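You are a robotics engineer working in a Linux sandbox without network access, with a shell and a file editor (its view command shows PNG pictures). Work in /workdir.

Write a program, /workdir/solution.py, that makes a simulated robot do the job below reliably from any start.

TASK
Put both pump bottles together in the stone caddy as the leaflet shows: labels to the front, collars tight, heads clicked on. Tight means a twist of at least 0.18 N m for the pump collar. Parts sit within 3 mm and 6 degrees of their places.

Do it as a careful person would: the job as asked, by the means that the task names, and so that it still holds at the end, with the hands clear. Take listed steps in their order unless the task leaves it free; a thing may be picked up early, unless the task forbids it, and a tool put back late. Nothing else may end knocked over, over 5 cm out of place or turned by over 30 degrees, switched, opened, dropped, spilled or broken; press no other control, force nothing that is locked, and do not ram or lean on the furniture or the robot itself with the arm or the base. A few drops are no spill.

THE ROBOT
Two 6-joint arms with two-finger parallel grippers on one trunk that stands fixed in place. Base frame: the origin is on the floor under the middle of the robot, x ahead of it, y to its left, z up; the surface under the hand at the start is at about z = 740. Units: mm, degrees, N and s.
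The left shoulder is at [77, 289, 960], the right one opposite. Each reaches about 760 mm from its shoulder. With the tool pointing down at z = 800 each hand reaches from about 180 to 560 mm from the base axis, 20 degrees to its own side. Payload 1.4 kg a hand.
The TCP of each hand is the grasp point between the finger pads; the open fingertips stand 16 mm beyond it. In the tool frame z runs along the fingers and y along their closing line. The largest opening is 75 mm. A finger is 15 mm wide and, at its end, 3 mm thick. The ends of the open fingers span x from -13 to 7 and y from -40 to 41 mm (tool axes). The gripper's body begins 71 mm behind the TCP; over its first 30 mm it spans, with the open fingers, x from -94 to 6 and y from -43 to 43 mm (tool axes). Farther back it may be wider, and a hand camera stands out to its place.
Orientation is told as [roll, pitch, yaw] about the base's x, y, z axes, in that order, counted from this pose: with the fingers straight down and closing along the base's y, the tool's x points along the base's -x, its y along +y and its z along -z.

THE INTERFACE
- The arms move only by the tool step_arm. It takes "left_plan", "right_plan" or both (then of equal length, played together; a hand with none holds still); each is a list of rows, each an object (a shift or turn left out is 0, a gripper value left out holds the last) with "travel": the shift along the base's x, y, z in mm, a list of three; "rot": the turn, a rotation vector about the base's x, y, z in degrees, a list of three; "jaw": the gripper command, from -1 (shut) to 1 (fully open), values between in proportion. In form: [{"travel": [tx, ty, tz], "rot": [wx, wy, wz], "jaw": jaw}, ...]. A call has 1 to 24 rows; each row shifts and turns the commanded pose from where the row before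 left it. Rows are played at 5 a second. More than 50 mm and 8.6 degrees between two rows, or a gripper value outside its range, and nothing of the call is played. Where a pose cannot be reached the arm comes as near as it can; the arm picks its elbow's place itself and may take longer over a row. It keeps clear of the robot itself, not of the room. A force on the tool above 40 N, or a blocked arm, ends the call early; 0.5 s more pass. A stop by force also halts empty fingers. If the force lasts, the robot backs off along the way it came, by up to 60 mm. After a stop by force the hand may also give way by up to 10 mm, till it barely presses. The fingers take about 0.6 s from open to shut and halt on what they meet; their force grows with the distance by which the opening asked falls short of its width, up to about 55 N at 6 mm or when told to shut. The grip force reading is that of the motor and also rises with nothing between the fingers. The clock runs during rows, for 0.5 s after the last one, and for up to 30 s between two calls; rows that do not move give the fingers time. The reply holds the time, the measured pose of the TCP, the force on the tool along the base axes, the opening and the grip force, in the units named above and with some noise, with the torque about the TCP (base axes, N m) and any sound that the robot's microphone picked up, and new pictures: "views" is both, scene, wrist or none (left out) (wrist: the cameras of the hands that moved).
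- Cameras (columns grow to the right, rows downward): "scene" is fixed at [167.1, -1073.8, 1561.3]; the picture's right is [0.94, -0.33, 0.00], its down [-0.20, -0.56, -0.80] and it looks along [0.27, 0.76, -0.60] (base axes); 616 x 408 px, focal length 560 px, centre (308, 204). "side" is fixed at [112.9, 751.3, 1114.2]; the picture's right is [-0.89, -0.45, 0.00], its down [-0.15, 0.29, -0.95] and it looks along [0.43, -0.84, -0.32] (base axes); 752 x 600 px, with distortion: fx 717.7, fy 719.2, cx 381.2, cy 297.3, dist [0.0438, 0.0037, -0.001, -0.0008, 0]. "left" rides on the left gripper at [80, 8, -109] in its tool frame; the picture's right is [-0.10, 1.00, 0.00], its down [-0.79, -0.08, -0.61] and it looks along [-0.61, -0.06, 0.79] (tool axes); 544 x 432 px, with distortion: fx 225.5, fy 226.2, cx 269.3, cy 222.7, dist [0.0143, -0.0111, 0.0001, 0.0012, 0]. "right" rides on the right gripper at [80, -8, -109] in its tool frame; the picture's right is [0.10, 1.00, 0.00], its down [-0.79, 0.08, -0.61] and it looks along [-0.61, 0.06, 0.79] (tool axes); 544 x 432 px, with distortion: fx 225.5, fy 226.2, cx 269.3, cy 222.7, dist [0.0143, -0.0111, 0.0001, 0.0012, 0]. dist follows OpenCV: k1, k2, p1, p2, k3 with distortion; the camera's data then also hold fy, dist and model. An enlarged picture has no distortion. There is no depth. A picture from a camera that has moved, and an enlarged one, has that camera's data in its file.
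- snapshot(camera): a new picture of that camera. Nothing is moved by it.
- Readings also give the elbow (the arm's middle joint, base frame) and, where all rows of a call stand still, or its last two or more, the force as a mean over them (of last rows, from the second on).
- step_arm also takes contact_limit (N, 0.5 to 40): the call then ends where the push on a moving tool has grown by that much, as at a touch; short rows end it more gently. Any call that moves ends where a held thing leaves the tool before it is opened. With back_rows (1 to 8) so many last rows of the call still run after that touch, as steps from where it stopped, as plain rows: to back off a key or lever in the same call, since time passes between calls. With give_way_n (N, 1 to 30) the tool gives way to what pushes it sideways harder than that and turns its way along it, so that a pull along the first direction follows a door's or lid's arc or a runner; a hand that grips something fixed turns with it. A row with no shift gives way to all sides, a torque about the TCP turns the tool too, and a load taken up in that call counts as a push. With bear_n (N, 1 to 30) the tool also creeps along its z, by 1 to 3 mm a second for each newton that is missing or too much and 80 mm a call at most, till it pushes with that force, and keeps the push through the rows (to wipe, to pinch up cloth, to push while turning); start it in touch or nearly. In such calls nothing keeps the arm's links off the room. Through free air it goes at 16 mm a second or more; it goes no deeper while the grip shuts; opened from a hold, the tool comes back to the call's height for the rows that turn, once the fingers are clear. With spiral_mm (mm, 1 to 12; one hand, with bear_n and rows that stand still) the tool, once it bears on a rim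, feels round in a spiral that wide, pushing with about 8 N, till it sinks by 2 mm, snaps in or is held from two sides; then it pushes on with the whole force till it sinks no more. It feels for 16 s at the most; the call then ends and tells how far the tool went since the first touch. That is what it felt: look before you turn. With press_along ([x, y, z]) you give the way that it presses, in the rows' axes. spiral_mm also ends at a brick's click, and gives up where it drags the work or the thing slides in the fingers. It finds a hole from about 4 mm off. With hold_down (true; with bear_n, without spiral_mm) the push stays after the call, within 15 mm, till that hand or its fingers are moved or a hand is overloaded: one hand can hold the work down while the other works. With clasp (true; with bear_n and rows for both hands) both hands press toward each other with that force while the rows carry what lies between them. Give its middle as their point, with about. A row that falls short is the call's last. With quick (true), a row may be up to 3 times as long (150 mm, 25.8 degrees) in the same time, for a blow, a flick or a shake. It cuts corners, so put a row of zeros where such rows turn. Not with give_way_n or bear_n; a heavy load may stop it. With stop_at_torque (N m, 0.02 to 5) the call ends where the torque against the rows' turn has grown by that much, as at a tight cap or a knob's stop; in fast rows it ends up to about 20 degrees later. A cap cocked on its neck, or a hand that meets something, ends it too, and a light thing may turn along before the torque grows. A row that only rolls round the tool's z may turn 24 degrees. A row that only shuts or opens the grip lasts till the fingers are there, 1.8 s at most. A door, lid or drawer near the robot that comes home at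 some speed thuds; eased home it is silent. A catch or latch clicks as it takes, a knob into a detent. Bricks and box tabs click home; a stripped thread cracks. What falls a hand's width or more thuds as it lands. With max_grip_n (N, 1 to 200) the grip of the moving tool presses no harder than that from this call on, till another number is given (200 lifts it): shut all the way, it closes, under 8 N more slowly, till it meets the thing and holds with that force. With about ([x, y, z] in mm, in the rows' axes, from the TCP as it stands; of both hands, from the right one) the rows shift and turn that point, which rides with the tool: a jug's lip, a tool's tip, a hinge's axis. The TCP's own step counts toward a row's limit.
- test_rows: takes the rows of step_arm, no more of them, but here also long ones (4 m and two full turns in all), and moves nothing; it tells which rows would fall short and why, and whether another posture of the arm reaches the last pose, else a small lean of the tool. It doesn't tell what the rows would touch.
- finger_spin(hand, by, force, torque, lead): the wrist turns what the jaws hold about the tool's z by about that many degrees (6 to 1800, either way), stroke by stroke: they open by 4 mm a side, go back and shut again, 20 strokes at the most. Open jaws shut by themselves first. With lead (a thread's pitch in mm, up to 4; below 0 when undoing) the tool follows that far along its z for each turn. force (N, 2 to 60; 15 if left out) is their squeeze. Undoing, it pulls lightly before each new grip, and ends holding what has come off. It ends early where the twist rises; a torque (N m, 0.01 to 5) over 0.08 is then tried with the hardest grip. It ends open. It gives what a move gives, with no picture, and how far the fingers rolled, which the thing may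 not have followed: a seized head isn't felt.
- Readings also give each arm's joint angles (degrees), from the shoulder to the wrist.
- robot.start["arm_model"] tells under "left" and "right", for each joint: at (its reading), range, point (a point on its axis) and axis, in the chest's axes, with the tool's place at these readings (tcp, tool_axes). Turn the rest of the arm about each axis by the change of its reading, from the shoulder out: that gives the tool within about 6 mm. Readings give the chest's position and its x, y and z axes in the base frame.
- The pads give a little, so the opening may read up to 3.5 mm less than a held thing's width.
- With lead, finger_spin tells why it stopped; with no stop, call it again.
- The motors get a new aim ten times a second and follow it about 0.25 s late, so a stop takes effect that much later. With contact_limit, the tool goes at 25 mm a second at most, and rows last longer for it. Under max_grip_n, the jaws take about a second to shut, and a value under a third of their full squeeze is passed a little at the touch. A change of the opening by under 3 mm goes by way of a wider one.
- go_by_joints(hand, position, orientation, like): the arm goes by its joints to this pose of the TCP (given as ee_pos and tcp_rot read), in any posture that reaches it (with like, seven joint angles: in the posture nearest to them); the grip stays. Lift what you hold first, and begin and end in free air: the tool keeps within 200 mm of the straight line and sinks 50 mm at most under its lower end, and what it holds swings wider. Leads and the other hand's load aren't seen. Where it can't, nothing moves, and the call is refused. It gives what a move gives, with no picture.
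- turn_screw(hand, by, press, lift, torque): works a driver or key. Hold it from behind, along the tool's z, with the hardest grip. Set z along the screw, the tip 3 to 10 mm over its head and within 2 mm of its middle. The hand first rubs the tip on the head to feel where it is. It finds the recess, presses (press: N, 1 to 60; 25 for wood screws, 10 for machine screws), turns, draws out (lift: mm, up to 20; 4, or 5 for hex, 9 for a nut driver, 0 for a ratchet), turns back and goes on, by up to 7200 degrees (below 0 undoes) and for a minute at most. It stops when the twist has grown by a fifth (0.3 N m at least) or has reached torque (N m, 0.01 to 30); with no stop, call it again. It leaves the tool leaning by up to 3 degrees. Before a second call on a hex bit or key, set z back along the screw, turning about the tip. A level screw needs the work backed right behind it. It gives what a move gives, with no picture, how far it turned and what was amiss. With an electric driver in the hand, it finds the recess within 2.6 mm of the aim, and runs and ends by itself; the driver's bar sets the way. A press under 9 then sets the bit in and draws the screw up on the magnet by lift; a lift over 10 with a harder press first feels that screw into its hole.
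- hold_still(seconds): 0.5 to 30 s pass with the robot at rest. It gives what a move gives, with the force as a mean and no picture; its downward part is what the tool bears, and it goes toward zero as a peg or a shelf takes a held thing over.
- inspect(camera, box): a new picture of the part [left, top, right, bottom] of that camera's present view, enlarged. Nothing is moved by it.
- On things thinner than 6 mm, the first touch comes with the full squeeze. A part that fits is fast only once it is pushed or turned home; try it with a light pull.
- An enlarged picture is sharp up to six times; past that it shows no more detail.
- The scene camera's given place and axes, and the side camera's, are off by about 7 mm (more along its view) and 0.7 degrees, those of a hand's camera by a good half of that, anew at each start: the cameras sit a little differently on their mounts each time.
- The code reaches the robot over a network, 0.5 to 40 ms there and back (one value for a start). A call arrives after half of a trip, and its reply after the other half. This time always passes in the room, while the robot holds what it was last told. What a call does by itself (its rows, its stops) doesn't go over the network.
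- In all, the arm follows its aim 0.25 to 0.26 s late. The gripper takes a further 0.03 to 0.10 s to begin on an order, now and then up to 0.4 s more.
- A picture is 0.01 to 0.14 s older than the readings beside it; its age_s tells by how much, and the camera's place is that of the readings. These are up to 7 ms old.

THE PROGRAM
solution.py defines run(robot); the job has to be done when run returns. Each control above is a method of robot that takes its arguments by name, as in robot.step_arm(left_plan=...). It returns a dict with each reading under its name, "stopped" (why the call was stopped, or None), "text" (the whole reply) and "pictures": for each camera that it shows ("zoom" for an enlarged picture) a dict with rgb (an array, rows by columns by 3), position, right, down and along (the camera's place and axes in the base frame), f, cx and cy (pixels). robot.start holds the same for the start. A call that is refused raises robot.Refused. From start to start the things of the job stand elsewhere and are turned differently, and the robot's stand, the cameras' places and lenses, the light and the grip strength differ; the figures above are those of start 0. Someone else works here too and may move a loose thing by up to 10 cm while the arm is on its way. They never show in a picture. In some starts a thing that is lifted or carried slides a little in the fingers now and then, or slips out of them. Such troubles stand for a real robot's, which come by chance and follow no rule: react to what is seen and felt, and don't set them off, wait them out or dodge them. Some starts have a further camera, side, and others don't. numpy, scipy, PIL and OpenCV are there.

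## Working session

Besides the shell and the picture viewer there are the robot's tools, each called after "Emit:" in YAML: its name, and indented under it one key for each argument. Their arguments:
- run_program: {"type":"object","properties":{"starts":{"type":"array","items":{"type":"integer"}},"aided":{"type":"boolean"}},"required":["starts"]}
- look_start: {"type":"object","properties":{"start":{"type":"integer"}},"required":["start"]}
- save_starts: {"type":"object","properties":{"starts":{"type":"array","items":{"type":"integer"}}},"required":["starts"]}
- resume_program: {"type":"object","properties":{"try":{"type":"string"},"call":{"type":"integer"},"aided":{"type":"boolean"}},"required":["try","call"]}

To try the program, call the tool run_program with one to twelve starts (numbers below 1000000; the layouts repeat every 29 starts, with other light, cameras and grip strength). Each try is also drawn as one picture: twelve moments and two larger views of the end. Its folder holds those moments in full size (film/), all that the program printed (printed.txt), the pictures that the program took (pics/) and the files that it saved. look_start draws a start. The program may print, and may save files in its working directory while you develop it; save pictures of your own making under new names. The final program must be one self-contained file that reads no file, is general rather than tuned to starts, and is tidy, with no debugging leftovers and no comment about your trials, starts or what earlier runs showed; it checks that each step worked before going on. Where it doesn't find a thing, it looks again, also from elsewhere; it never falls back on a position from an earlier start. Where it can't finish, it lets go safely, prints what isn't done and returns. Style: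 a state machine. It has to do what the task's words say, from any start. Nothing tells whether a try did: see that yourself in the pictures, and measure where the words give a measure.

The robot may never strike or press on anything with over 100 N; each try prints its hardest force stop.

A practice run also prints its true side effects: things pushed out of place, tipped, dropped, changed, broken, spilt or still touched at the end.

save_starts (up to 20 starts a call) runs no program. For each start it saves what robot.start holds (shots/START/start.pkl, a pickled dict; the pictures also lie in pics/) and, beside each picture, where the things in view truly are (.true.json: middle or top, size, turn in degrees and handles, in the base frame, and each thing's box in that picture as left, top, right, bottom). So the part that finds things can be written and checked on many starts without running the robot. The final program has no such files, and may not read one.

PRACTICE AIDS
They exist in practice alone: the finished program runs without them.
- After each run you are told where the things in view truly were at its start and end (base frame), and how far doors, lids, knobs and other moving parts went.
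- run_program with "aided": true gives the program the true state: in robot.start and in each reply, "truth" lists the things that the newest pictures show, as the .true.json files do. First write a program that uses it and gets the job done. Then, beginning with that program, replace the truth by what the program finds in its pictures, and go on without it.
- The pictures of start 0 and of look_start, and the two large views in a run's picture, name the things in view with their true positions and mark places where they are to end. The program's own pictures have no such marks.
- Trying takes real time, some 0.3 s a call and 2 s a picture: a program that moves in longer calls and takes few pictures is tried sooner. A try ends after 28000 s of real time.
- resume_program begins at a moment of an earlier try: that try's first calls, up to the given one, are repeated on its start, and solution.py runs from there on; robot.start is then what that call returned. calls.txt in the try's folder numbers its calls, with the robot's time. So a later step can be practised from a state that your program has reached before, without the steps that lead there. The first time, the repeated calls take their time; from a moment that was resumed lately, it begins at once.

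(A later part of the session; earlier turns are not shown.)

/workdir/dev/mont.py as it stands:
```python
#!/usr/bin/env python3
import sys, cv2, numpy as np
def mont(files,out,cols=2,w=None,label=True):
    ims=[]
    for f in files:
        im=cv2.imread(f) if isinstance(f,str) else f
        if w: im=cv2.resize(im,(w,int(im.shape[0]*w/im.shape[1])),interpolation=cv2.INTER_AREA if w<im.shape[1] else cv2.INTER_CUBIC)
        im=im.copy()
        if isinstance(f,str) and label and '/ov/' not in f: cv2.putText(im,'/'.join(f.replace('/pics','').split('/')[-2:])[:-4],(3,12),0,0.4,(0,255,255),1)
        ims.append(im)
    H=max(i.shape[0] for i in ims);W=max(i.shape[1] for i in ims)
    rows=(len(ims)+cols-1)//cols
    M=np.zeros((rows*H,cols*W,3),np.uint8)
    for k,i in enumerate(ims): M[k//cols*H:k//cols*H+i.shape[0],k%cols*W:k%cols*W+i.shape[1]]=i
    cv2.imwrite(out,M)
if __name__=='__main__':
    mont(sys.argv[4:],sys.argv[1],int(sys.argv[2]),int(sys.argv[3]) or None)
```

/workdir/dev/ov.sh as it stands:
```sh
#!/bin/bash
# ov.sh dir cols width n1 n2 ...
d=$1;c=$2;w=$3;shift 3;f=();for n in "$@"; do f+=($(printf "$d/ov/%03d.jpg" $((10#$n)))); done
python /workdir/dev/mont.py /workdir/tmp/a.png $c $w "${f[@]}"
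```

```bash
cd /workdir && dev/R 023_start7 645 669 | cut -c1-150
```

```text
[645 t750 c57] fit 383 left head m0.93 s0.78 x1 step [-0.7 -1.4 0.7 -0.1 0.2 -0.1] scale 8.1
[645 t750 c57] head at [364.5 168.9 791.9] tilt 0.3 yaw 10.2 TRUE d=[-1.5 -0.1 0.9] tilt 0 yaw 11.0
[645 t750 c57] == carry
[646 t753 c57] left 16 rows [ 151.4 -292.1 134.9] -> [ 519.9 -109.8 933. ] F [-6.4 8.5 -2.6] T [-0.08, -0.03, -0.06] gap 32.6 59.7 
[647 t753 c57] fit 384 left head m0.93 s0.78 x0 step [-0.1 -0.8 -0.2 0.1 -0.1 -0.1] scale 8.3
[647 t753 c57] head at [ 527.5 -122.3 935.2] tilt 0.2 yaw 79.5 TRUE d=[ 1.5 -2.3 6.2] tilt 1 yaw 80.0
[647 t753 c57] == insert
[648 t754 c57] left 1 rows [-2.1 0.5 -3.4] -> [ 517.4 -109. 927.2] F [ 4.1 -3.9 0.5] T [0.03, 0.02, -0.04] gap 32.6 59.9 
[649 t754 c57] fit 385 left green m0.00 s0.00 x0 step [0. 0. 0. 0. 0. 0.] scale 4.2
[649 t754 c57] fit 386 left piston m0.81 s0.60 x4 step [ 2.6 2.2 5.4 0. -0.2 -0.1] scale 4.4
[649 t754 c57] piston at [ 515.8 -120.2 880.1] tilt 0.1 yaw -70.0 TRUE d=[-2.2 -2.2 0.1] tilt 0 yaw -170.0
[649 t754 c57] fit 387 left head m0.92 s0.77 x0 step [-0.1 -0.3 0. 0.1 0.1 -0.1] scale 4.2
[649 t754 c57] head at [ 523.2 -120.3 923.8] tilt 0.5 yaw 79.1 TRUE d=[-1.8 -2.3 1.8] tilt 1 yaw 80.0
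[650 t755 c57] left 1 rows [ 2.4 -1.1 3. ] -> [ 519.8 -110.1 930.8] F [-2.1 3.7 -0.8] T [-0.01, 0.01, -0.02] gap 32.6 60.0 
[651 t756 c57] left 1 rows [-0.1 -0.1 -5.8] -> [ 520.1 -109.8 926. ] F [ 2.8 -2.5 0.6] T [0.06, 0.05, -0.01] gap 32.6 60.2 
[652 t756 c57] fit 388 left green m0.00 s0.00 x0 step [0. 0. 0. 0. 0. 0.] scale 5.7
[652 t756 c57] fit 389 left piston m0.95 s0.53 x1 step [ 0.4 0.2 -0.4 0. 0. -0.1] scale 5.9
[652 t756 c57] piston at [ 515.9 -120.3 880.1] tilt 0.2 yaw -70.1 TRUE d=[-2.1 -2.3 0.1] tilt 0 yaw -170.0
[652 t756 c57] fit 390 left head m0.97 s0.78 x0 step [-0.1 -0.1 -0. 0.1 0.1 -0.1] scale 5.6
[652 t756 c57] head at [ 525.9 -121.2 923.1] tilt 0.3 yaw 79.4 TRUE d=[-1.1 -2.2 2.1] tilt 1 yaw 80.0
[653 t756 c57] fit 391 scene green m0.85 s0.25 x1 step [-1.4 1.4 -1.2 0.1 -0. -0. ] scale 2.9
[653 t756 c57] green at [ 515.3 -120.2 802.2] tilt 0.2 yaw 79.5 TRUE d=[-2.7 -2.2 0.2] tilt 0 yaw 78.0
[653 t756 c57] fit 392 scene piston m0.97 s0.31 x0 step [ 0.7 -0.3 -0.6 -0.1 0.1 -0.2] scale 3.1
[653 t756 c57] piston at [ 515.1 -120.3 880.1] tilt 0.2 yaw -70.1 TRUE d=[-2.9 -2.3 0.1] tilt 0 yaw -170.0
[653 t756 c57] fit 393 scene head m0.66 s0.06 x0 step [ 0.5 -0.1 0. 0.1 0. -0. ] scale 3.2
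[654 t756 c57] fit 394 side green m0.78 s0.18 x1 step [ 1.7 -0.7 -0.4 -0. 0.1 -0.3] scale 3.4
[654 t756 c57] fit 395 side piston m0.97 s0.42 x0 step [-1.9 3.4 -1.3 0. -0. 0.1] scale 3.5
[654 t756 c57] piston at [ 515.1 -120.1 880.1] tilt 0.2 yaw -70.0 TRUE d=[-2.9 -2.1 0.1] tilt 0 yaw -170.0
[654 t756 c57] fit 396 side head m0.96 s0.28 x11 step [ 3.2 -1.2 -2.8 0.8 -0.2 0.4] scale 3.5
[654 t756 c57] head at [ 524.8 -121.3 922.3] tilt 0.6 yaw 79.7 TRUE d=[-2.2 -2.3 1.3] tilt 1 yaw 80.0
[655 t757 c57] left 1 rows [-0. -0.3 -3.1] -> [ 519.7 -110. 921.8] F [ 7.5 -7.2 1. ] T [0.01, 0.08, -0.05] gap 32.6 60.4 
[656 t760 c57] left 12 rows [ 0. -0.2 -6.7] -> [ 521.6 -110.8 918.7] F [ 2.4 -2.3 2.5] T [0.01, 0.03, -0.03] gap 32.6 60.2 
[657 t761 c57] left 2 rows [0. 0.1 9.3] -> [ 520.7 -111.3 926.3] F [-2.1 3.7 -0.4] T [-0.02, -0.04, 0.03] gap 32.6 60.2 
[658 t761 c57] fit 397 left green m0.00 s0.00 x0 step [0. 0. 0. 0. 0. 0.] scale 5.5
[658 t761 c57] fit 398 left piston m0.93 s0.52 x1 step [ 0.5 -0.1 -0.5 0. 0. 0.2] scale 5.7
[658 t761 c57] piston at [ 514.9 -120.4 879.9] tilt 0.2 yaw -69.9 TRUE d=[-3.1 -2.4 -0.1] tilt 0 yaw -169.0
[658 t761 c57] fit 399 left head m0.86 s0.78 x0 step [-0.1 -0.5 0.1 -0.5 0.1 -0.1] scale 5.4
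[658 t761 c57] head at [ 526. -122.7 923.6] tilt 0.7 yaw 79.6 TRUE d=[-3. -1.7 1.6] tilt 0 yaw 80.0
[659 t761 c57] fit 400 scene green m0.90 s0.25 x0 step [-1.3 0.4 -1.3 0.1 -0. -0.2] scale 2.9
[659 t761 c57] green at [ 515.2 -120.4 802.2] tilt 0.2 yaw 79.4 TRUE d=[-2.8 -2.4 0.2] tilt 0 yaw 78.0
[659 t761 c58] fit 401 scene piston m0.98 s0.33 x0 step [ 0.6 -0.3 -0.6 -0. 0. -0.1] scale 3.1
[659 t761 c58] piston at [ 515. -120.4 879.9] tilt 0.2 yaw -70.1 TRUE d=[-3. -2.4 -0.1] tilt 0 yaw -169.0
[659 t761 c58] fit 402 scene head m0.80 s0.05 x0 step [ 0.6 -0.5 0. -0. 0. 0.1] scale 3.2
[660 t761 c58] fit 403 side green m0.74 s0.18 x1 step [ 1.2 -0.4 -0.2 -0. 0.1 -0.2] scale 3.4
[660 t761 c58] fit 404 side piston m0.93 s0.45 x0 step [-1.3 2.4 -0.8 -0. -0.1 0. ] scale 3.5
[660 t761 c58] piston at [ 515. -120.3 879.9] tilt 0.2 yaw -70.1 TRUE d=[-3. -2.3 -0.1] tilt 0 yaw -169.0
[660 t761 c58] fit 405 side head m0.99 s0.27 x5 step [ 2.2 -1.1 -1.9 0.5 -0.1 0.4] scale 3.5
[660 t761 c58] head at [ 525.9 -122.6 923.1] tilt 0.2 yaw 79.9 TRUE d=[-3.1 -1.6 1.1] tilt 0 yaw 80.0
[661 t762 c58] left 1 rows [-0.5 0.1 -3.7] -> [ 519.9 -110.3 920.3] F [-0.1 0.6 -0.8] T [0.02, 0.02, 0.01] gap 32.6 60.4 
[662 t762 c58] left 1 rows [-0.1 -0.1 0.6] -> [ 519.8 -110.3 920.5] F [ 0.6 -1.4 0.1] T [0.02, 0.02, 0.0] gap 32.6 59.5 
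[663 t763 c58] left 1 rows [-0.1 -0.1 0.5] -> [ 519.3 -110.7 921.1] F [ 3.1 -3.4 -0.2] T [-0.02, -0.01, 0.01] gap 32.6 59.6 
[664 t766 c58] left 12 rows [ 0.1 -0. -6.1] -> [ 520.2 -112.2 918.5] F [ 1. -0.3 1.3] T [-0.02, 0.05, 0.01] gap 32.6 59.5 
[665 t767 c58] left 2 rows [0. 0.1 9.3] -> [ 519. -110.3 925.3] F [-3.1 3.8 -2.6] T [-0.04, -0.05, 0.02] gap 32.6 59.8 
[666 t767 c58] fit 406 left green m0.00 s0.00 x0 step [0. 0. 0. 0. 0. 0.] scale 5.7
[666 t767 c58] fit 407 left piston m0.94 s0.53 x0 step [-0. 0.3 -0.3 0. 0. -0.1] scale 5.9
[666 t767 c58] piston at [ 515. -120.4 879.8] tilt 0.1 yaw -70.2 TRUE d=[-3. -2.4 -0.2] tilt 0 yaw -169.0
[666 t767 c58] fit 408 left head m0.85 s0.78 x0 step [-0.1 -0.5 -0. -0.4 0.1 -0.1] scale 5.7
[666 t767 c58] head at [ 523.8 -121.6 922.6] tilt 0.5 yaw 79.2 TRUE d=[-2.2 -1.6 1.6] tilt 0 yaw 80.0
[667 t767 c58] fit 409 scene green m0.90 s0.25 x0 step [-1.1 0.3 -1. 0.1 -0. -0.2] scale 2.9
[667 t767 c58] green at [ 515.2 -120.3 802.2] tilt 0.2 yaw 79.3 TRUE d=[-2.8 -2.3 0.2] tilt 0 yaw 78.0
[667 t767 c58] fit 410 scene piston m0.97 s0.31 x0 step [ 0.5 -0.7 -0.6 -0. 0. -0.1] scale 3.1
[667 t767 c58] piston at [ 514.9 -120.4 879.8] tilt 0.2 yaw -70.4 TRUE d=[-3.1 -2.4 -0.2] tilt 0 yaw -169.0
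[667 t767 c58] fit 411 scene head m0.49 s0.06 x0 step [ 0.3 -0.3 -0. 0. 0. 0. ] scale 3.2
[668 t767 c58] fit 412 side green m0.72 s0.17 x1 step [ 0.9 -0.3 -0.1 -0. 0.1 -0.2] scale 3.4
[668 t767 c58] fit 413 side piston m1.00 s0.38 x1 step [-1.6 2.3 -0.8 -0. -0.1 -0. ] scale 3.5
[668 t767 c58] piston at [ 515. -120.3 879.8] tilt 0.2 yaw -70.4 TRUE d=[-3. -2.3 -0.2] tilt 0 yaw -169.0
[668 t767 c58] fit 414 side head m0.97 s0.29 x6 step [ 0.9 -0.4 -1.6 0.5 -0.2 0.2] scale 3.5
[668 t767 c58] head at [ 523.8 -121.6 922. ] tilt 0.2 yaw 79.3 TRUE d=[-2.2 -1.6 1. ] tilt 0 yaw 80.0
[669 t768 c58] left 1 rows [ 0.2 0.2 -3.1] -> [ 519. -109.2 922.5] F [ 2. -1.6 0.5] T [0.02, 0.02, 0.02] gap 32.6 60.1 
```

Emit:
run_program:
  starts: [0,1,3,4,5,6,15,16]
  aided: true

```text
start 0: the program ran to its end; ended at 673 s after 582 calls; force stops 0; side effects: none; picture: runs/024_start0/film.png
truly, at the start (base frame, mm): stone caddy middle [503.0, -45.0, 756.0], turned -111.0 degrees; hand wash bottle middle [620.0, 161.0, 794.0], turned -94.0 degrees; pump barrel middle [330.0, -395.0, 751.0], turned -19.0 degrees; pump spring middle [547.0, -380.0, 753.0], turned 36.0 degrees; pump piston middle [497.0, -222.0, 764.0], turned 51.0 degrees; dish soap bottle middle [575.0, 246.0, 794.0], turned -108.0 degrees; pump barrel middle [344.0, -174.0, 752.0], turned 158.0 degrees; pump spring middle [696.0, -201.0, 753.0], turned -99.0 degrees; pump piston middle [694.0, -71.0, 764.0], turned 157.0 degrees; pump collar middle [323.0, 46.0, 755.0], turned -71.0 degrees; pump head middle [487.0, 177.0, 752.0], turned 162.0 degrees; pump collar middle [380.0, 134.0, 755.0], turned -58.0 degrees; pump head middle [388.0, 331.0, 752.0], turned -85.0 degrees; pump stand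 middle [572.0, -265.0, 778.0], turned -90.0 degrees
truly, at the end (base frame, mm): stone caddy middle [503.0, -45.0, 756.0], turned -111.0 degrees; hand wash bottle middle [522.0, 3.0, 802.0], turned -112.0 degrees; pump barrel middle [522.0, 4.0, 815.0], turned 73.0 degrees; pump spring middle [522.0, 4.0, 843.0], turned 54.0 degrees; pump piston middle [522.0, 4.0, 880.0], turned 42.0 degrees; dish soap bottle middle [485.0, -94.0, 802.0], turned -112.0 degrees; pump barrel middle [485.0, -94.0, 815.0], turned 66.0 degrees; pump spring middle [485.0, -94.0, 843.0], turned -46.0 degrees; pump piston middle [485.0, -94.0, 880.0], turned 75.0 degrees; pump collar middle [485.0, -94.0, 858.0], turned -135.0 degrees; pump head middle [475.0, -90.0, 906.0], turned -110.0 degrees; pump collar middle [522.0, 3.0, 858.0], turned -112.0 degrees; pump head middle [512.0, 7.0, 906.0], turned -111.0 degrees; pump stand middle [572.0, -265.0, 778.0], turned -90.0 degrees
Setback in insert: the spring is not seen where it should be.
Both pump bottles are put together.

start 1: the program ran to its end; ended at 758 s after 654 calls; force stops 0; side effects: none; picture: runs/024_start1/film.png
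truly, at the start (base frame, mm): stone caddy middle [570.0, -203.0, 756.0], turned -25.0 degrees; hand wash bottle middle [532.0, 21.0, 794.0], turned -113.0 degrees; pump barrel middle [714.0, -546.0, 752.0], turned 27.0 degrees; pump spring middle [499.0, -538.0, 753.0], turned 172.0 degrees; pump piston middle [401.0, -444.0, 764.0], turned -16.0 degrees; dish soap bottle middle [558.0, 150.0, 794.0], turned -90.0 degrees; pump barrel middle [394.0, -223.0, 752.0], turned -24.0 degrees; pump spring middle [397.0, -572.0, 753.0], turned -63.0 degrees; pump piston middle [567.0, -642.0, 764.0], turned 4.0 degrees; pump collar middle [416.0, -25.0, 755.0], turned -73.0 degrees; pump head middle [453.0, 141.0, 752.0], turned -102.0 degrees; pump collar middle [454.0, 72.0, 755.0], turned -74.0 degrees; pump head middle [562.0, 219.0, 752.0], turned -74.0 degrees
truly, at the end (base frame, mm): stone caddy middle [570.0, -203.0, 756.0], turned -25.0 degrees; hand wash bottle middle [522.0, -181.0, 802.0], turned -26.0 degrees; pump barrel middle [522.0, -181.0, 815.0], turned 23.0 degrees; pump spring middle [523.0, -181.0, 843.0], turned -84.0 degrees; pump piston middle [617.0, -224.0, 880.0], turned 65.0 degrees; dish soap bottle middle [617.0, -224.0, 802.0], turned -26.0 degrees; pump barrel middle [617.0, -225.0, 815.0], turned 52.0 degrees; pump spring middle [617.0, -223.0, 843.0], turned -61.0 degrees; pump piston middle [522.0, -180.0, 880.0], turned 0.0 degrees; pump collar middle [522.0, -181.0, 858.0], turned -143.0 degrees; pump head middle [518.0, -190.0, 906.0], turned -24.0 degrees; pump collar middle [617.0, -224.0, 858.0], turned -113.0 degrees; pump head middle [613.0, -234.0, 906.0], turned -24.0 degrees
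Setback in approach: the spring is not where it was.
Both pump bottles are put together.

start 3: the program ran to its end; ended at 691 s after 606 calls; force stops 0; side effects: none; picture: runs/024_start3/film.png
truly, at the start (base frame, mm): stone caddy middle [436.0, -164.0, 756.0], turned -100.0 degrees; hand wash bottle middle [540.0, 73.0, 794.0], turned -48.0 degrees; pump barrel middle [704.0, -369.0, 752.0], turned 164.0 degrees; pump spring middle [398.0, -343.0, 753.0], turned 76.0 degrees; pump piston middle [556.0, -578.0, 764.0], turned 12.0 degrees; dish soap bottle middle [583.0, 197.0, 794.0], turned -106.0 degrees; pump barrel middle [353.0, -462.0, 751.0], turned 18.0 degrees; pump spring middle [291.0, -450.0, 753.0], turned -45.0 degrees; pump piston middle [347.0, -345.0, 764.0], turned -124.0 degrees; pump collar middle [398.0, -10.0, 755.0], turned -117.0 degrees; pump head middle [327.0, 97.0, 752.0], turned -51.0 degrees; pump collar middle [422.0, 69.0, 755.0], turned -59.0 degrees; pump head middle [350.0, 211.0, 752.0], turned -81.0 degrees; pump stand middle [572.0, -365.0, 778.0], turned -90.0 degrees
truly, at the end (base frame, mm): stone caddy middle [436.0, -164.0, 756.0], turned -100.0 degrees; hand wash bottle middle [445.0, -113.0, 802.0], turned -102.0 degrees; pump barrel middle [445.0, -113.0, 815.0], turned 47.0 degrees; pump spring middle [428.0, -217.0, 843.0], turned 58.0 degrees; pump piston middle [428.0, -216.0, 880.0], turned -27.0 degrees; dish soap bottle middle [427.0, -216.0, 802.0], turned -101.0 degrees; pump barrel middle [427.0, -216.0, 815.0], turned 50.0 degrees; pump spring middle [444.0, -114.0, 843.0], turned 146.0 degrees; pump piston middle [445.0, -113.0, 880.0], turned -125.0 degrees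; pump collar middle [445.0, -113.0, 858.0], turned -115.0 degrees; pump head middle [435.0, -111.0, 906.0], turned -100.0 degrees; pump collar middle [427.0, -216.0, 858.0], turned -123.0 degrees; pump head middle [417.0, -215.0, 906.0], turned -98.0 degrees; pump stand middle [572.0, -365.0, 778.0], turned -90.0 degrees
Setback in approach: the barrel is not between the fingers.
Both pump bottles are put together.

start 4: the program ran to its end; ended at 637 s after 665 calls; force stops 0; side effects: none; picture: runs/024_start4/film.png
truly, at the start (base frame, mm): stone caddy middle [581.0, 34.0, 756.0], turned 9.0 degrees; hand wash bottle middle [604.0, 161.0, 794.0], turned -51.0 degrees; pump barrel middle [346.0, -279.0, 753.0], turned -69.0 degrees; pump spring middle [446.0, -7.0, 753.0], turned 123.0 degrees; pump piston middle [569.0, -389.0, 764.0], turned -22.0 degrees; dish soap bottle middle [664.0, 295.0, 794.0], turned -113.0 degrees; pump barrel middle [574.0, -148.0, 752.0], turned -34.0 degrees; pump spring middle [398.0, 11.0, 753.0], turned 81.0 degrees; pump piston middle [414.0, -152.0, 764.0], turned -177.0 degrees; pump collar middle [488.0, 213.0, 755.0], turned 12.0 degrees; pump head middle [546.0, 296.0, 752.0], turned -126.0 degrees; pump collar middle [407.0, 152.0, 755.0], turned -14.0 degrees; pump head middle [425.0, 356.0, 752.0], turned -111.0 degrees
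truly, at the end (base frame, mm): stone caddy middle [581.0, 34.0, 756.0], turned 9.0 degrees; hand wash bottle middle [529.0, 25.0, 802.0], turned 9.0 degrees; pump barrel middle [529.0, 25.0, 815.0], turned 46.0 degrees; pump spring middle [633.0, 43.0, 869.0], turned 129.0 degrees; pump piston middle [569.0, -389.0, 764.0], turned -22.0 degrees; dish soap bottle middle [632.0, 42.0, 802.0], turned 10.0 degrees; pump barrel middle [632.0, 42.0, 815.0], turned 127.0 degrees; pump piston middle [414.0, -152.0, 764.0], turned -177.0 degrees; pump collar middle [488.0, 213.0, 755.0], turned 12.0 degrees; pump head middle [546.0, 296.0, 752.0], turned -126.0 degrees; pump collar middle [407.0, 152.0, 755.0], turned -14.0 degrees; pump head middle [425.0, 356.0, 752.0], turned -111.0 degrees
Setback in approach: the barrel is not between the fingers.
Setback in insert: the spring is not seen where it should be.
Setback in insert: the spring is not seen where it should be.
Setback in insert: the spring does not go in.
Setback in confirm: the spring does not sit right.
Setback in approach: the spring is not where it was.
Setback in confirm: the spring does not sit right.
Setback in confirm: the spring does not sit right.
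Setback in confirm: the spring does not sit right.
Setback in confirm: the spring does not sit right.
Setback in approach: the spring is not where it was.
Not done: the spring is not in place in the amber bottle's pocket; the piston is not in place in the amber bottle's pocket; the collar is not in place in the amber bottle's pocket; the head is not in place in the amber bottle's pocket; the spring is not in place in the green bottle's pocket; the piston is not in place in the green bottle's pocket; the collar is not in place in the green bottle's pocket; the head is not in place in the green bottle's pocket.

start 5: the program ran to its end; ended at 660 s after 603 calls; force stops 0; side effects: none; picture: runs/024_start5/film.png
truly, at the start (base frame, mm): stone caddy middle [550.0, -92.0, 756.0], turned -70.0 degrees; hand wash bottle middle [492.0, 79.0, 794.0], turned 7.0 degrees; pump barrel middle [608.0, -444.0, 752.0], turned 49.0 degrees; pump spring middle [481.0, -345.0, 753.0], turned 129.0 degrees; pump piston middle [408.0, -219.0, 764.0], turned -96.0 degrees; dish soap bottle middle [668.0, 198.0, 794.0], turned 111.0 degrees; pump barrel middle [407.0, -159.0, 752.0], turned 117.0 degrees; pump spring middle [662.0, -137.0, 753.0], turned 104.0 degrees; pump piston middle [365.0, -402.0, 764.0], turned 44.0 degrees; pump collar middle [381.0, -43.0, 755.0], turned 155.0 degrees; pump head middle [494.0, 185.0, 752.0], turned -60.0 degrees; pump collar middle [412.0, 124.0, 755.0], turned 112.0 degrees; pump head middle [447.0, 315.0, 752.0], turned -112.0 degrees; pump stand middle [622.0, -315.0, 778.0], turned -90.0 degrees
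truly, at the end (base frame, mm): stone caddy middle [550.0, -92.0, 756.0], turned -70.0 degrees; hand wash bottle middle [532.0, -43.0, 802.0], turned -70.0 degrees; pump barrel middle [569.0, -140.0, 815.0], turned 31.0 degrees; pump spring middle [406.0, -129.0, 753.0], turned 32.0 degrees; pump piston middle [408.0, -219.0, 764.0], turned -96.0 degrees; dish soap bottle middle [568.0, -140.0, 802.0], turned -69.0 degrees; pump barrel middle [532.0, -42.0, 815.0], turned 29.0 degrees; pump spring middle [405.0, 33.0, 753.0], turned 77.0 degrees; pump piston middle [365.0, -402.0, 764.0], turned 44.0 degrees; pump collar middle [381.0, -43.0, 755.0], turned 155.0 degrees; pump head middle [494.0, 185.0, 752.0], turned -60.0 degrees; pump collar middle [412.0, 124.0, 755.0], turned 112.0 degrees; pump head middle [447.0, 315.0, 752.0], turned -112.0 degrees; pump stand middle [622.0, -315.0, 778.0], turned -90.0 degrees
Setback in carry: there is no place for the spring in this grip.
Not done: the spring is not in place in the amber bottle's pocket; the piston is not in place in the amber bottle's pocket; the collar is not in place in the amber bottle's pocket; the head is not in place in the amber bottle's pocket; the spring is not in place in the green bottle's pocket; the piston is not in place in the green bottle's pocket; the collar is not in place in the green bottle's pocket; the head is not in place in the green bottle's pocket.

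start 6: the program ran to its end; ended at 792 s after 681 calls; force stops 0; side effects: none; picture: runs/024_start6/film.png
truly, at the start (base frame, mm): stone caddy middle [490.0, -134.0, 756.0], turned -170.0 degrees; hand wash bottle middle [502.0, 54.0, 794.0], turned 103.0 degrees; pump barrel middle [791.0, -299.0, 752.0], turned 52.0 degrees; pump spring middle [519.0, -447.0, 753.0], turned -13.0 degrees; pump piston middle [414.0, -443.0, 764.0], turned -76.0 degrees; dish soap bottle middle [733.0, 151.0, 794.0], turned -107.0 degrees; pump barrel middle [417.0, -517.0, 751.0], turned 29.0 degrees; pump spring middle [404.0, 8.0, 753.0], turned 42.0 degrees; pump piston middle [655.0, -102.0, 764.0], turned 11.0 degrees; pump collar middle [431.0, 62.0, 755.0], turned 14.0 degrees; pump head middle [590.0, 248.0, 752.0], turned -66.0 degrees; pump collar middle [522.0, 160.0, 755.0], turned -95.0 degrees; pump head middle [385.0, 243.0, 752.0], turned -106.0 degrees; pump stand middle [622.0, -315.0, 778.0], turned -90.0 degrees
truly, at the end (base frame, mm): stone caddy middle [490.0, -134.0, 756.0], turned -170.0 degrees; hand wash bottle middle [542.0, -125.0, 802.0], turned -171.0 degrees; pump barrel middle [438.0, -143.0, 815.0], turned -5.0 degrees; pump spring middle [541.0, -124.0, 843.0], turned -62.0 degrees; pump piston middle [542.0, -125.0, 880.0], turned -150.0 degrees; dish soap bottle middle [439.0, -143.0, 802.0], turned -172.0 degrees; pump barrel middle [542.0, -125.0, 815.0], turned 56.0 degrees; pump spring middle [438.0, -144.0, 843.0], turned -52.0 degrees; pump piston middle [439.0, -143.0, 880.0], turned -95.0 degrees; pump collar middle [542.0, -125.0, 858.0], turned -22.0 degrees; pump head middle [540.0, -115.0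, 906.0], turned -171.0 degrees; pump collar middle [439.0, -143.0, 858.0], turned 146.0 degrees; pump head middle [437.0, -133.0, 906.0], turned -170.0 degrees; pump stand middle [623.0, -317.0, 778.0], turned -90.0 degrees
Setback in insert: the spring is not seen where it should be.
Setback in insert: the spring is not seen where it should be.
Both pump bottles are put together.

start 15: the program ran to its end; ended at 390 s after 342 calls; force stops 0; side effects: none; picture: runs/024_start15/film.png
truly, at the start (base frame, mm): stone caddy middle [574.0, -157.0, 756.0], turned -80.0 degrees; hand wash bottle middle [789.0, -66.0, 794.0], turned -81.0 degrees; pump barrel middle [770.0, -445.0, 752.0], turned 43.0 degrees; pump spring middle [411.0, -112.0, 753.0], turned -101.0 degrees; pump piston middle [764.0, -292.0, 764.0], turned 1.0 degrees; dish soap bottle middle [590.0, 62.0, 794.0], turned -86.0 degrees; pump barrel middle [481.0, -380.0, 752.0], turned 129.0 degrees; pump spring middle [461.0, -301.0, 753.0], turned -154.0 degrees; pump piston middle [450.0, -534.0, 764.0], turned -153.0 degrees; pump collar middle [455.0, -35.0, 755.0], turned -15.0 degrees; pump head middle [498.0, 114.0, 752.0], turned -106.0 degrees; pump collar middle [498.0, 38.0, 755.0], turned -66.0 degrees; pump head middle [506.0, 203.0, 752.0], turned -105.0 degrees; pump stand middle [672.0, -415.0, 778.0], turned -90.0 degrees
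truly, at the end (base frame, mm): stone caddy middle [574.0, -157.0, 756.0], turned -80.0 degrees; hand wash bottle middle [565.0, -106.0, 802.0], turned -80.0 degrees; pump barrel middle [770.0, -445.0, 752.0], turned 43.0 degrees; pump spring middle [411.0, -112.0, 753.0], turned -101.0 degrees; pump piston middle [492.0, -452.0, 764.0], turned -57.0 degrees; dish soap bottle middle [583.0, -208.0, 802.0], turned -80.0 degrees; pump barrel middle [584.0, -208.0, 815.0], turned 49.0 degrees; pump spring middle [461.0, -301.0, 753.0], turned -154.0 degrees; pump piston middle [450.0, -534.0, 764.0], turned -153.0 degrees; pump collar middle [455.0, -35.0, 755.0], turned -15.0 degrees; pump head middle [498.0, 114.0, 752.0], turned -106.0 degrees; pump collar middle [498.0, 38.0, 755.0], turned -66.0 degrees; pump head middle [506.0, 203.0, 752.0], turned -105.0 degrees
Not done: the barrel is not in place in the amber bottle's pocket; the spring is not in place in the amber bottle's pocket; the piston is not in place in the amber bottle's pocket; the collar is not in place in the amber bottle's pocket; the head is not in place in the amber bottle's pocket; the spring is not in place in the green bottle's pocket; the piston is not in place in the green bottle's pocket; the collar is not in place in the green bottle's pocket; the head is not in place in the green bottle's pocket.

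start 16: the program ran to its end; ended at 609 s after 748 calls; force stops 0; side effects: none; picture: runs/024_start16/film.png
truly, at the start (base frame, mm): stone caddy middle [475.0, -58.0, 756.0], turned 171.0 degrees; hand wash bottle middle [533.0, 92.0, 794.0], turned -119.0 degrees; pump barrel middle [664.0, -385.0, 752.0], turned 168.0 degrees; pump spring middle [585.0, -190.0, 753.0], turned 56.0 degrees; pump piston middle [326.0, -370.0, 764.0], turned -49.0 degrees; dish soap bottle middle [511.0, 190.0, 794.0], turned -94.0 degrees; pump barrel middle [533.0, -470.0, 752.0], turned 104.0 degrees; pump spring middle [308.0, -170.0, 753.0], turned 170.0 degrees; pump piston middle [457.0, -416.0, 764.0], turned -117.0 degrees; pump collar middle [413.0, 59.0, 755.0], turned 20.0 degrees; pump head middle [527.0, 261.0, 752.0], turned -94.0 degrees; pump collar middle [324.0, 159.0, 755.0], turned -106.0 degrees; pump head middle [488.0, 350.0, 752.0], turned -60.0 degrees; pump stand middle [572.0, -315.0, 778.0], turned -90.0 degrees; leaflet middle [720.0, -18.0, 873.0], turned -91.0 degrees
truly, at the end (base frame, mm): stone caddy middle [475.0, -58.0, 756.0], turned 171.0 degrees; hand wash bottle middle [526.0, -66.0, 802.0], turned 171.0 degrees; pump barrel middle [406.0, -349.0, 751.0], turned 167.0 degrees; pump spring middle [328.0, 6.0, 753.0], turned 56.0 degrees; pump piston middle [326.0, -370.0, 764.0], turned -49.0 degrees; dish soap bottle middle [511.0, 190.0, 794.0], turned -94.0 degrees; pump barrel middle [349.0, -273.0, 751.0], turned -166.0 degrees; pump spring middle [308.0, -170.0, 753.0], turned 170.0 degrees; pump piston middle [457.0, -416.0, 764.0], turned -117.0 degrees; pump collar middle [413.0, 59.0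, 755.0], turned 20.0 degrees; pump head middle [527.0, 261.0, 752.0], turned -94.0 degrees; pump collar middle [324.0, 159.0, 755.0], turned -106.0 degrees; pump head middle [488.0, 350.0, 752.0], turned -60.0 degrees; pump stand middle [572.0, -315.0, 778.0], turned -90.0 degrees
Setback in confirm: the amber does not sit right.
Setback in confirm: the amber does not sit right.
Setback in confirm: the amber does not sit right.
Setback in confirm: the amber does not sit right.
Setback in confirm: the amber does not sit right.
Setback in confirm: the amber does not sit right.
Setback in confirm: the amber does not sit right.
Setback in confirm: the amber does not sit right.
Setback in confirm: the amber does not sit right.
Setback in confirm: the amber does not sit right.
Setback in confirm: the amber does not sit right.
Setback in confirm: the amber does not sit right.
Setback in insert: the amber does not go in.
Setback in carry: the right arm has no free way.
Setback in confirm: the amber does not sit right.
Not done: the bottle is not in place in the amber bottle's pocket; the barrel is not in place in the amber bottle's pocket; the spring is not in place in the amber bottle's pocket; the piston is not in place in the amber bottle's pocket; the collar is not in place in the amber bottle's pocket; the head is not in place in the amber bottle's pocket; the bottle is not in place in the green bottle's pocket; the barrel is not in place in the green bottle's pocket; the spring is not in place in the green bottle's pocket; the piston is not in place in the green bottle's pocket; the collar is not in place in the green bottle's pocket; the head is not in place in the green bottle's pocket.
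```

```bash
cd /workdir; awk 'NR%8==0' tmp/mon.txt | tr '\n' ';'; for s in 16 15 5; do echo "--- $s"; W=140 dev/L 024_start$s 'MOVE|SETB|SEAT|== search' | awk '{k=$4 $5; if (k!=p || $4!="==") print; p=k}' | head -$([ $s = 16 ] && echo 9 || echo 30); done
```

```text
--- 16
[77 t36 c26] MOVE barrel amber right hold 4 cost 6.65 final False lean -90.0 from [ 663. -390. 752.] to [ 395. -407.] pick [-18. 70. 52. 34.
[100 t60 c27] MOVE amber amber left hold 0 cost 0.14 final True lean 36.0 from [534. 90. 794.] to [528. -68.] pick [-29. 41. 82. 28. -23. -3
[133 t94 c28] SETBACK confirm the amber does not sit right
[143 t96 c30] MOVE amber amber right hold 0 cost 0.09 final True lean 24.0 from [527. -67. 804.] to [526. -68.] pick [ 26. 48. 64. 45. -7. -
[174 t128 c31] SETBACK confirm the amber does not sit right
[182 t130 c33] MOVE amber amber right hold 0 cost 0.8 final True lean 24.0 from [527. -69. 804.] to [528. -68.] pick [ 25. 50. 61. 49. -15. 
[212 t156 c34] SETBACK confirm the amber does not sit right
[220 t159 c35] MOVE amber amber left hold 0 cost 0.17 final True lean 36.0 from [526. -69. 804.] to [528. -68.] pick [-40. 53. 59. 31. -8. -
[260 t197 c36] SETBACK confirm the amber does not sit right
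--- 15
[60 t31 c23] MOVE piston green right hold 1 cost 4.14 final False lean 60.0 from [ 769. -298. 764.] to [ 495. -460.] pick [ 0. 78. 44. 0. -1
[84 t56 c24] MOVE green green right hold 0 cost 0.34 final True lean 48.0 from [593. 59. 794.] to [ 586. -212.] pick [35. 61. 54. 20. 9. 9.]
[113 t86 c25] SEAT green [ 0.1 1.1 1.3 0.2 -0. -0.7] tilt 0.18 False
[113 t86 c26] MOVE amber amber right hold 1 cost 7.27 final False lean 84.0 from [793. -70. 794.] to [435. 160.] pick [ 18. 87. 30. -19. 1. 
[135 t107 c27] MOVE amber amber right hold 0 cost 0.14 final True lean 36.0 from [435. 161. 794.] to [ 567. -110.] pick [ 49. 57. 54. 35. -1
[164 t136 c28] SEAT amber [ 0.4 -0.4 1.4 -0.8 -0.2 0.7] tilt 0.79 False
[164 t136 c29] MOVE barrel green right hold 0 cost 1.4 final True lean 78.0 from [ 484. -385. 752.] to [ 587. -212.] pick [ -1. 65. 55. 61. 
[192 t168 c30] SEAT barrel [ 0.1 0.2 14.1 0.1 -0.1 130.1] tilt 0.09 False
[192 t168 c31] == search
--- 5
[64 t31 c23] MOVE spring green right hold 0 cost 1.51 final False lean 42.0 from [ 660. -145. 753.] to [ 440. -514.] pick [ 10. 66. 60. 16. 
[77 t51 c23] MOVE spring green right hold 0 cost 1.51 final False lean 42.0 from [ 439. -515. 792.] to [ 440. -514.] pick [-39. 39. 99. 31. 
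[86 t57 c25] MOVE green green left hold 0 cost 1.55 final False lean 66.0 from [670. 191. 794.] to [400. 26.] pick [-21. 64. 56. 19. -55. -4
[105 t82 c26] MOVE green green right hold 0 cost 0.05 final True lean 24.0 from [402. 25. 794.] to [ 567. -147.] pick [43. 36. 88. 34. -1. 0
[133 t112 c27] SEAT green [-0.2 -0.2 1.1 -0.3 0.1 0.4] tilt 0.3 False
[133 t112 c28] MOVE amber amber left hold 0 cost 0.14 final True lean 36.0 from [492. 73. 794.] to [532. -50.] pick [-32. 37. 90. 30. -25. -
[164 t143 c29] SEAT amber [-0.3 -0.3 1.5 -0.1 0.1 -0.2] tilt 0.19 False
[164 t143 c30] MOVE barrel green right hold 0 cost 2.44 final False lean 120.0 from [ 607. -453. 752.] to [ 531. -382.] pick [-15. 68. 53. 2
[184 t166 c32] MOVE barrel green right hold 0 cost 0.9 final True lean 66.0 from [ 522. -434. 752.] to [ 567. -147.] pick [-31. 69. 52. 62. 
[213 t196 c33] SEAT barrel [ -0. 0.1 14.3 0.3 0.1 110.1] tilt 0.31 False
[213 t196 c34] MOVE barrel amber left hold 0 cost 4.07 final True lean 90.0 from [ 405. -165. 752.] to [532. -49.] pick [-43. 71. 45. 46. 2.
[242 t233 c35] SEAT barrel [ -0.2 0.2 14.1 0.3 -0.3 100. ] tilt 0.41 False
[242 t233 c36] MOVE spring green right hold 0 cost 0.36 final True lean 30.0 from [ 479. -353. 753.] to [ 567. -147.] pick [-0. 46. 91. 42. 
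[256 t251 c37] MOVE spring green right hold 0 cost 0.36 final True lean 30.0 from [ 564. -147. 908.] to [ 567. -147.] pick [18. 61. 26. 77. 
[256 t251 c38] MOVE spring green right hold 0 cost 2.2 final False lean 37.95 from [ 564. -147. 908.] to [400. 26.] pick [21. 51. 48. 61. 20
[258 t255 c38] MOVE spring green right hold 0 cost 2.2 final False lean 37.95 from [398. 30. 791.] to [400. 26.] pick [56. 53. 75. 47. 47. 7
[258 t255 c38] MOVE spring green right hold 0 cost 1.87 final False lean 27.21 from [398. 30. 791.] to [400. 26.] pick [52. 52. 73. 49. 36. 
[260 t257 c38] MOVE spring green right hold 0 cost 1.87 final False lean 27.21 from [403. 27. 791.] to [400. 26.] pick [51. 51. 75. 47. 36. 
[260 t257 c39] MOVE spring green right hold 0 cost 1.86 final False lean 16.9 from [403. 27. 791.] to [400. 26.] pick [48. 52. 70. 52. 25. 7
[268 t264 c40] MOVE spring green right hold 0 cost 0.36 final True lean 30.0 from [401. 26. 753.] to [ 566. -146.] pick [46. 44. 96. 15. 13.
[280 t276 c42] MOVE spring green right hold 0 cost 1.87 final False lean 29.91 from [ 568. -146. 902.] to [400. 26.] pick [21. 51. 48. 60. 1
[288 t285 c43] MOVE spring green right hold 0 cost 0.37 final True lean 30.0 from [402. 26. 753.] to [ 566. -146.] pick [49. 58. 67. 56. 29.
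[301 t298 c44] MOVE spring green right hold 0 cost 1.86 final False lean 30.74 from [ 564. -147. 900.] to [400. 26.] pick [20. 50. 50. 59. 1
[310 t308 c46] MOVE spring green right hold 0 cost 0.36 final True lean 30.0 from [ 441. -510. 753.] to [ 566. -146.] pick [-27. 36. 111. 5.
[322 t323 c48] MOVE spring green right hold 0 cost 1.86 final False lean 31.87 from [ 566. -146. 900.] to [ 400. -134.] pick [21. 51. 48. 60
[330 t333 c49] MOVE spring green right hold 0 cost 0.36 final True lean 30.0 from [ 404. -135. 753.] to [ 565. -146.] pick [ 19. 35. 112. 23
[343 t349 c51] MOVE spring green right hold 0 cost 1.87 final False lean 28.83 from [ 566. -146. 903.] to [ 400. -134.] pick [21. 51. 47. 61
[352 t359 c52] MOVE spring green right hold 0 cost 0.37 final True lean 30.0 from [ 402. -134. 753.] to [ 565. -146.] pick [ 33. 38. 106. 33
[364 t372 c54] MOVE spring green right hold 0 cost 1.86 final False lean 31.18 from [ 566. -146. 902.] to [ 400. -134.] pick [20. 49. 52. 57
[372 t381 c56] MOVE spring green right hold 0 cost 0.36 final True lean 30.0 from [ 400. -133. 753.] to [ 565. -146.] pick [ 33. 36. 109. 28awk: fatal: cannot open file `tmp/mon.txt' for reading: No such file or directory
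```

```bash
cd /workdir && dev/R 024_start16 104 134 | grep -v rows | cut -c1-130; dev/R 024_start5 252 280 'fit' | awk '{k=$1; if(k!=p) print; p=k}' | cut -c1-120;  for s in 4 0 6; do dev/L 024_start$s 'fit|SETB' | grep -B8 'spring is not seen' | grep -E 'spring m' | cut -c1-100 | head -4; done
```

```text
[106 t69 c27] fit 69 left amber m0.89 s1.00 x3 step [ 1.8 -0.1 0.8 0.2 -0.1 -0.4] scale 3.0
[106 t69 c27] amber at [533.2 89.3 793.7] tilt 0.2 yaw -119.2 TRUE d=[ 0.2 -2.7 -0.3] tilt 0 yaw -119.0
[108 t71 c27] == grasp
[111 t73 c27] fit 70 left amber m0.89 s0.86 x1 step [0.1 1.4 0.7 0.3 0.3 0.3] scale 2.8
[111 t73 c27] amber at [531.1 90.3 831.2] tilt 0.2 yaw -118.8 TRUE d=[ 0.1 -2.7 1.2] tilt 1 yaw -118.0
[111 t73 c27] == carry
[113 t76 c28] fit 71 left amber m0.87 s0.86 x0 step [ 0. -0. -0.4 -0.5 -0.2 -0.1] scale 2.8
[113 t76 c28] amber at [527.7 -66.2 843.7] tilt 0.4 yaw 171.2 TRUE d=[-3.3 -6.2 1.7] tilt 1 yaw 172.0
[113 t76 c28] == insert
[115 t77 c28] fit 72 left caddy m0.94 s0.38 x5 step [3.4 3.3 2.6 0.8 0.2 0. ] scale 2.2
[115 t77 c28] caddy at [476.2 -59.7 755.1] tilt 0.5 yaw 170.6 TRUE d=[ 1.2 -1.7 -0.9] tilt 0 yaw 171.0
[115 t77 c28] fit 73 left amber m0.94 s0.86 x0 step [-0.2 0.1 -0.2 -0.2 -0. -0. ] scale 2.1
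[115 t77 c28] amber at [529.8 -63.4 835.9] tilt 0.3 yaw 170.8 TRUE d=[ 0.8 -4.4 0.9] tilt 1 yaw 172.0
[119 t80 c28] fit 74 left caddy m0.93 s0.36 x2 step [ 0.4 0.8 -0.3 0.1 0.1 -0.4] scale 2.4
[119 t80 c28] caddy at [476. -59.7 755.1] tilt 0.5 yaw 170.5 TRUE d=[ 1. -1.7 -0.9] tilt 0 yaw 171.0
[119 t80 c28] fit 75 left amber m0.94 s0.85 x0 step [-0.1 -0. -0.1 -0.1 -0. 0. ] scale 2.2
[119 t80 c28] amber at [528.4 -67. 832.5] tilt 0.8 yaw 170.7 TRUE d=[ 0.4 -4. 0.5] tilt 1 yaw 172.0
[120 t80 c28] fit 76 scene caddy m0.93 s0.78 x1 step [ 0.6 0.3 0.4 -0.1 0.1 0.4] scale 2.2
[120 t80 c28] caddy at [475.4 -60.1 755.1] tilt 0.5 yaw 170.8 TRUE d=[ 0.4 -2.1 -0.9] tilt 0 yaw 171.0
[120 t80 c28] fit 77 scene amber m0.99 s0.57 x2 step [ 1.1 -1.1 -0.1 -0.4 -0.3 -0. ] scale 2.4
[120 t80 c28] amber at [527.4 -66.1 833. ] tilt 0.4 yaw 170.9 TRUE d=[ 0.4 -3.1 1. ] tilt 1 yaw 172.0
[121 t80 c28] fit 78 side caddy m0.76 s0.80 x3 step [-0.7 -1.3 -0.9 -0.5 -0. 0. ] scale 3.0
[121 t80 c28] caddy at [475.3 -59.8 755. ] tilt 0.3 yaw 170.8 TRUE d=[ 0.3 -1.8 -1. ] tilt 0 yaw 171.0
[121 t80 c28] fit 79 side amber m0.86 s0.81 x11 step [ 0.2 -1.5 2.6 -0.1 -0.3 0.2] scale 3.0
[121 t80 c28] amber at [527.6 -64.7 835. ] tilt 0.2 yaw 170.8 TRUE d=[ 0.6 -1.7 3. ] tilt 1 yaw 172.0
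[129 t92 c28] == confirm
[131 t94 c28] fit 80 left caddy m0.97 s0.25 x2 step [-0.5 -1.3 1.1 -0.1 0.3 0.2] scale 2.9
[131 t94 c28] caddy at [475.2 -60. 755. ] tilt 0.3 yaw 170.9 TRUE d=[ 0.2 -2. -1. ] tilt 0 yaw 171.0
[131 t94 c28] fit 81 left amber m0.91 s0.65 x1 step [0. 0.4 2.2 0.2 0.1 0.1] scale 2.6
[131 t94 c28] fit 82 left amber m0.90 s0.66 x2 step [ 0. 0.6 -4.6 0.4 0.1 0.3] scale 2.6
[131 t94 c28] fit 83 left amber m0.91 s0.65 x14 step [ -0.1 0.8 -11.5 0.6 0.3 0.4] scale 2.6
[131 t94 c28] fit 84 left amber m0.47 s0.73 x1 step [-0.1 0.8 -1.9 0.7 0. -0.3] scale 2.7
[131 t94 c28] fit 85 left amber m0.91 s0.65 x1 step [0. 0.4 2.2 0.2 0.1 0.1] scale 2.6
[131 t94 c28] fit 86 left amber m0.91 s0.65 x1 step [0. 0.4 2.2 0.2 0.1 0.1] scale 2.6
[131 t94 c28] amber at [526.4 -68.1 803.3] tilt 0.6 yaw 171.2 TRUE d=[ 0.4 -2.1 1.3] tilt 0 yaw 172.0
[132 t94 c28] fit 87 scene amber m0.98 s0.29 x0 step [ 0.1 0.8 -1.3 -0. -0. -0.4] scale 2.4
[132 t94 c28] amber at [526.5 -68.2 803.2] tilt 0.5 yaw 170.9 TRUE d=[ 0.5 -2.2 1.2] tilt 0 yaw 172.0
[133 t94 c28] fit 88 side amber m0.87 s0.69 x7 step [ 2.8 3.5 3.2 -0.4 -0.3 -0.1] scale 3.9
[133 t94 c28] amber at [526.6 -67.7 804.5] tilt 0.2 yaw 170.7 TRUE d=[ 0.6 -1.7 2.5] tilt 0 yaw 172.0
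[133 t94 c28] SETBACK confirm the amber does not sit right
[133 t94 c28] == recover
[253 t248 c36] fit 162 right spring m0.95 s0.60 x1 step [ 0.7 -0.4 1.3 1. 0.2 -0. ] scale 8.5
[255 t251 c36] fit 163 right spring m0.36 s0.72 x7 step [-0.5 3.5 -2.8 2.3 0.9 -0.4] scale 8.7
[256 t251 c36] fit 164 right spring m0.43 s0.60 x2 step [-0.2 1.2 6.9 0.2 0.7 -0.1] scale 6.7
[258 t255 c38] fit 181 right spring m0.68 s0.79 x8 step [ -0.6 0.3 -3.3 -10.8 -0.4 -0.6] scale 8.6
[260 t257 c38] fit 182 right spring m1.00 s0.78 x5 step [ 0.5 -3.6 -2.3 -10.4 -0.6 0.8] scale 8.6
[262 t258 c39] fit 183 right spring m0.92 s0.77 x0 step [ 0.1 -0.3 -0.3 -1.1 0.2 0.5] scale 8.8
[264 t260 c39] fit 184 right spring m0.92 s0.87 x4 step [-0.1 3.1 0.8 2.5 -0.1 -0.5] scale 9.4
[268 t264 c39] fit 185 right spring m0.78 s1.00 x2 step [ 1.2 -5.3 0.7 0. 0. -0.1] scale 7.0
[270 t267 c40] fit 186 right spring m0.98 s1.00 x1 step [ 1. 1.4 -0.2 0.1 -0.1 -0.1] scale 8.0
[273 t269 c40] fit 187 right spring m0.96 s1.00 x1 step [-0.9 0.4 -0. 0.1 -0.1 -0.5] scale 9.2
[277 t273 c40] fit 188 right spring m0.96 s0.60 x1 step [ 0.9 -0.9 0.7 0.1 0. -0.2] scale 8.5
[279 t276 c40] fit 189 right spring m0.45 s0.69 x8 step [-1.9 0.9 -3.3 0.8 1.2 -0.6] scale 8.7
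[280 t276 c40] fit 190 right spring m0.23 s0.44 x2 step [ 6.1 -3.7 1.8 -4. -6.1 0.2] scale 6.7
[299 t282 c40] fit 198 side spring m0.83 s0.18 x0 step [-0.1 -0.1 0. -0. -0.1 -0.1] scale 4.5
[303 t287 c41] fit 201 left spring m0.44 s0.37 x0 step [-0.2 0. 0.2 -0. 0.3 0.2] scale 9.2
[304 t287 c41] fit 204 side spring m0.85 s0.20 x0 step [ 0.5 -0.1 -0.1 -0.1 -0.1 0.2] scale 4.5
[314 t289 c42] fit 206 left spring m0.81 s0.63 x0 step [-1.3 0.5 0.5 0.5 1.8 -0.3] scale 8.8
[223 t208 c33] fit 188 right spring m0.36 s0.73 x2 step [-1.5 1.1 3.9 -3.1 4.2 -0.9] scale 8.1
[223 t208 c33] fit 189 right spring m0.46 s0.84 x0 step [-1.5 0.9 1. 0.6 2.4 0.3] scale 8.1
[223 t208 c33] fit 190 right spring m0.61 s0.76 x2 step [-1.7 3.5 -6. 4.7 1.7 0.1] scale 7.7
[223 t208 c33] fit 191 right spring m0.61 s0.76 x2 step [-1.7 3.5 -6. 4.7 1.7 0.1] scale 7.7
[265 t257 c35] fit 176 right spring m0.94 s1.00 x1 step [ 0.2 -2. 0.6 -0.4 0.1 1. ] scale 7.9
[268 t259 c35] fit 177 right spring m1.00 s1.00 x1 step [ 0. -0.6 0.8 -0.3 -0. 0.1] scale 9.2
[272 t263 c35] fit 178 right spring m0.94 s0.61 x0 step [ 0.1 -0.4 0.4 -0.9 0.3 -0. ] scale 8.6
[274 t266 c35] fit 179 right spring m0.63 s0.64 x1 step [-0.3 -1.1 -1.4 -1. 0.3 0.1] scale 8.7
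```

```bash
cd /workdir; cp runs/024_start4/ov/201.jpg runs/024_start5/ov/901.jpg; cp runs/024_start4/ov/206.jpg runs/024_start5/ov/902.jpg; cp runs/024_start0/ov/188.jpg runs/024_start5/ov/903.jpg; cp runs/024_start6/ov/179.jpg runs/024_start5/ov/904.jpg;  cp runs/024_start16/ov/079.jpg runs/024_start5/ov/905.jpg; cp runs/024_start16/ov/088.jpg runs/024_start5/ov/906.jpg; cp runs/024_start16/ov/078.jpg runs/024_start5/ov/907.jpg; dev/ov.sh runs/024_start5 3 500 163 189 901 902 903 904 905 906 907
```

```text
(no output)
```

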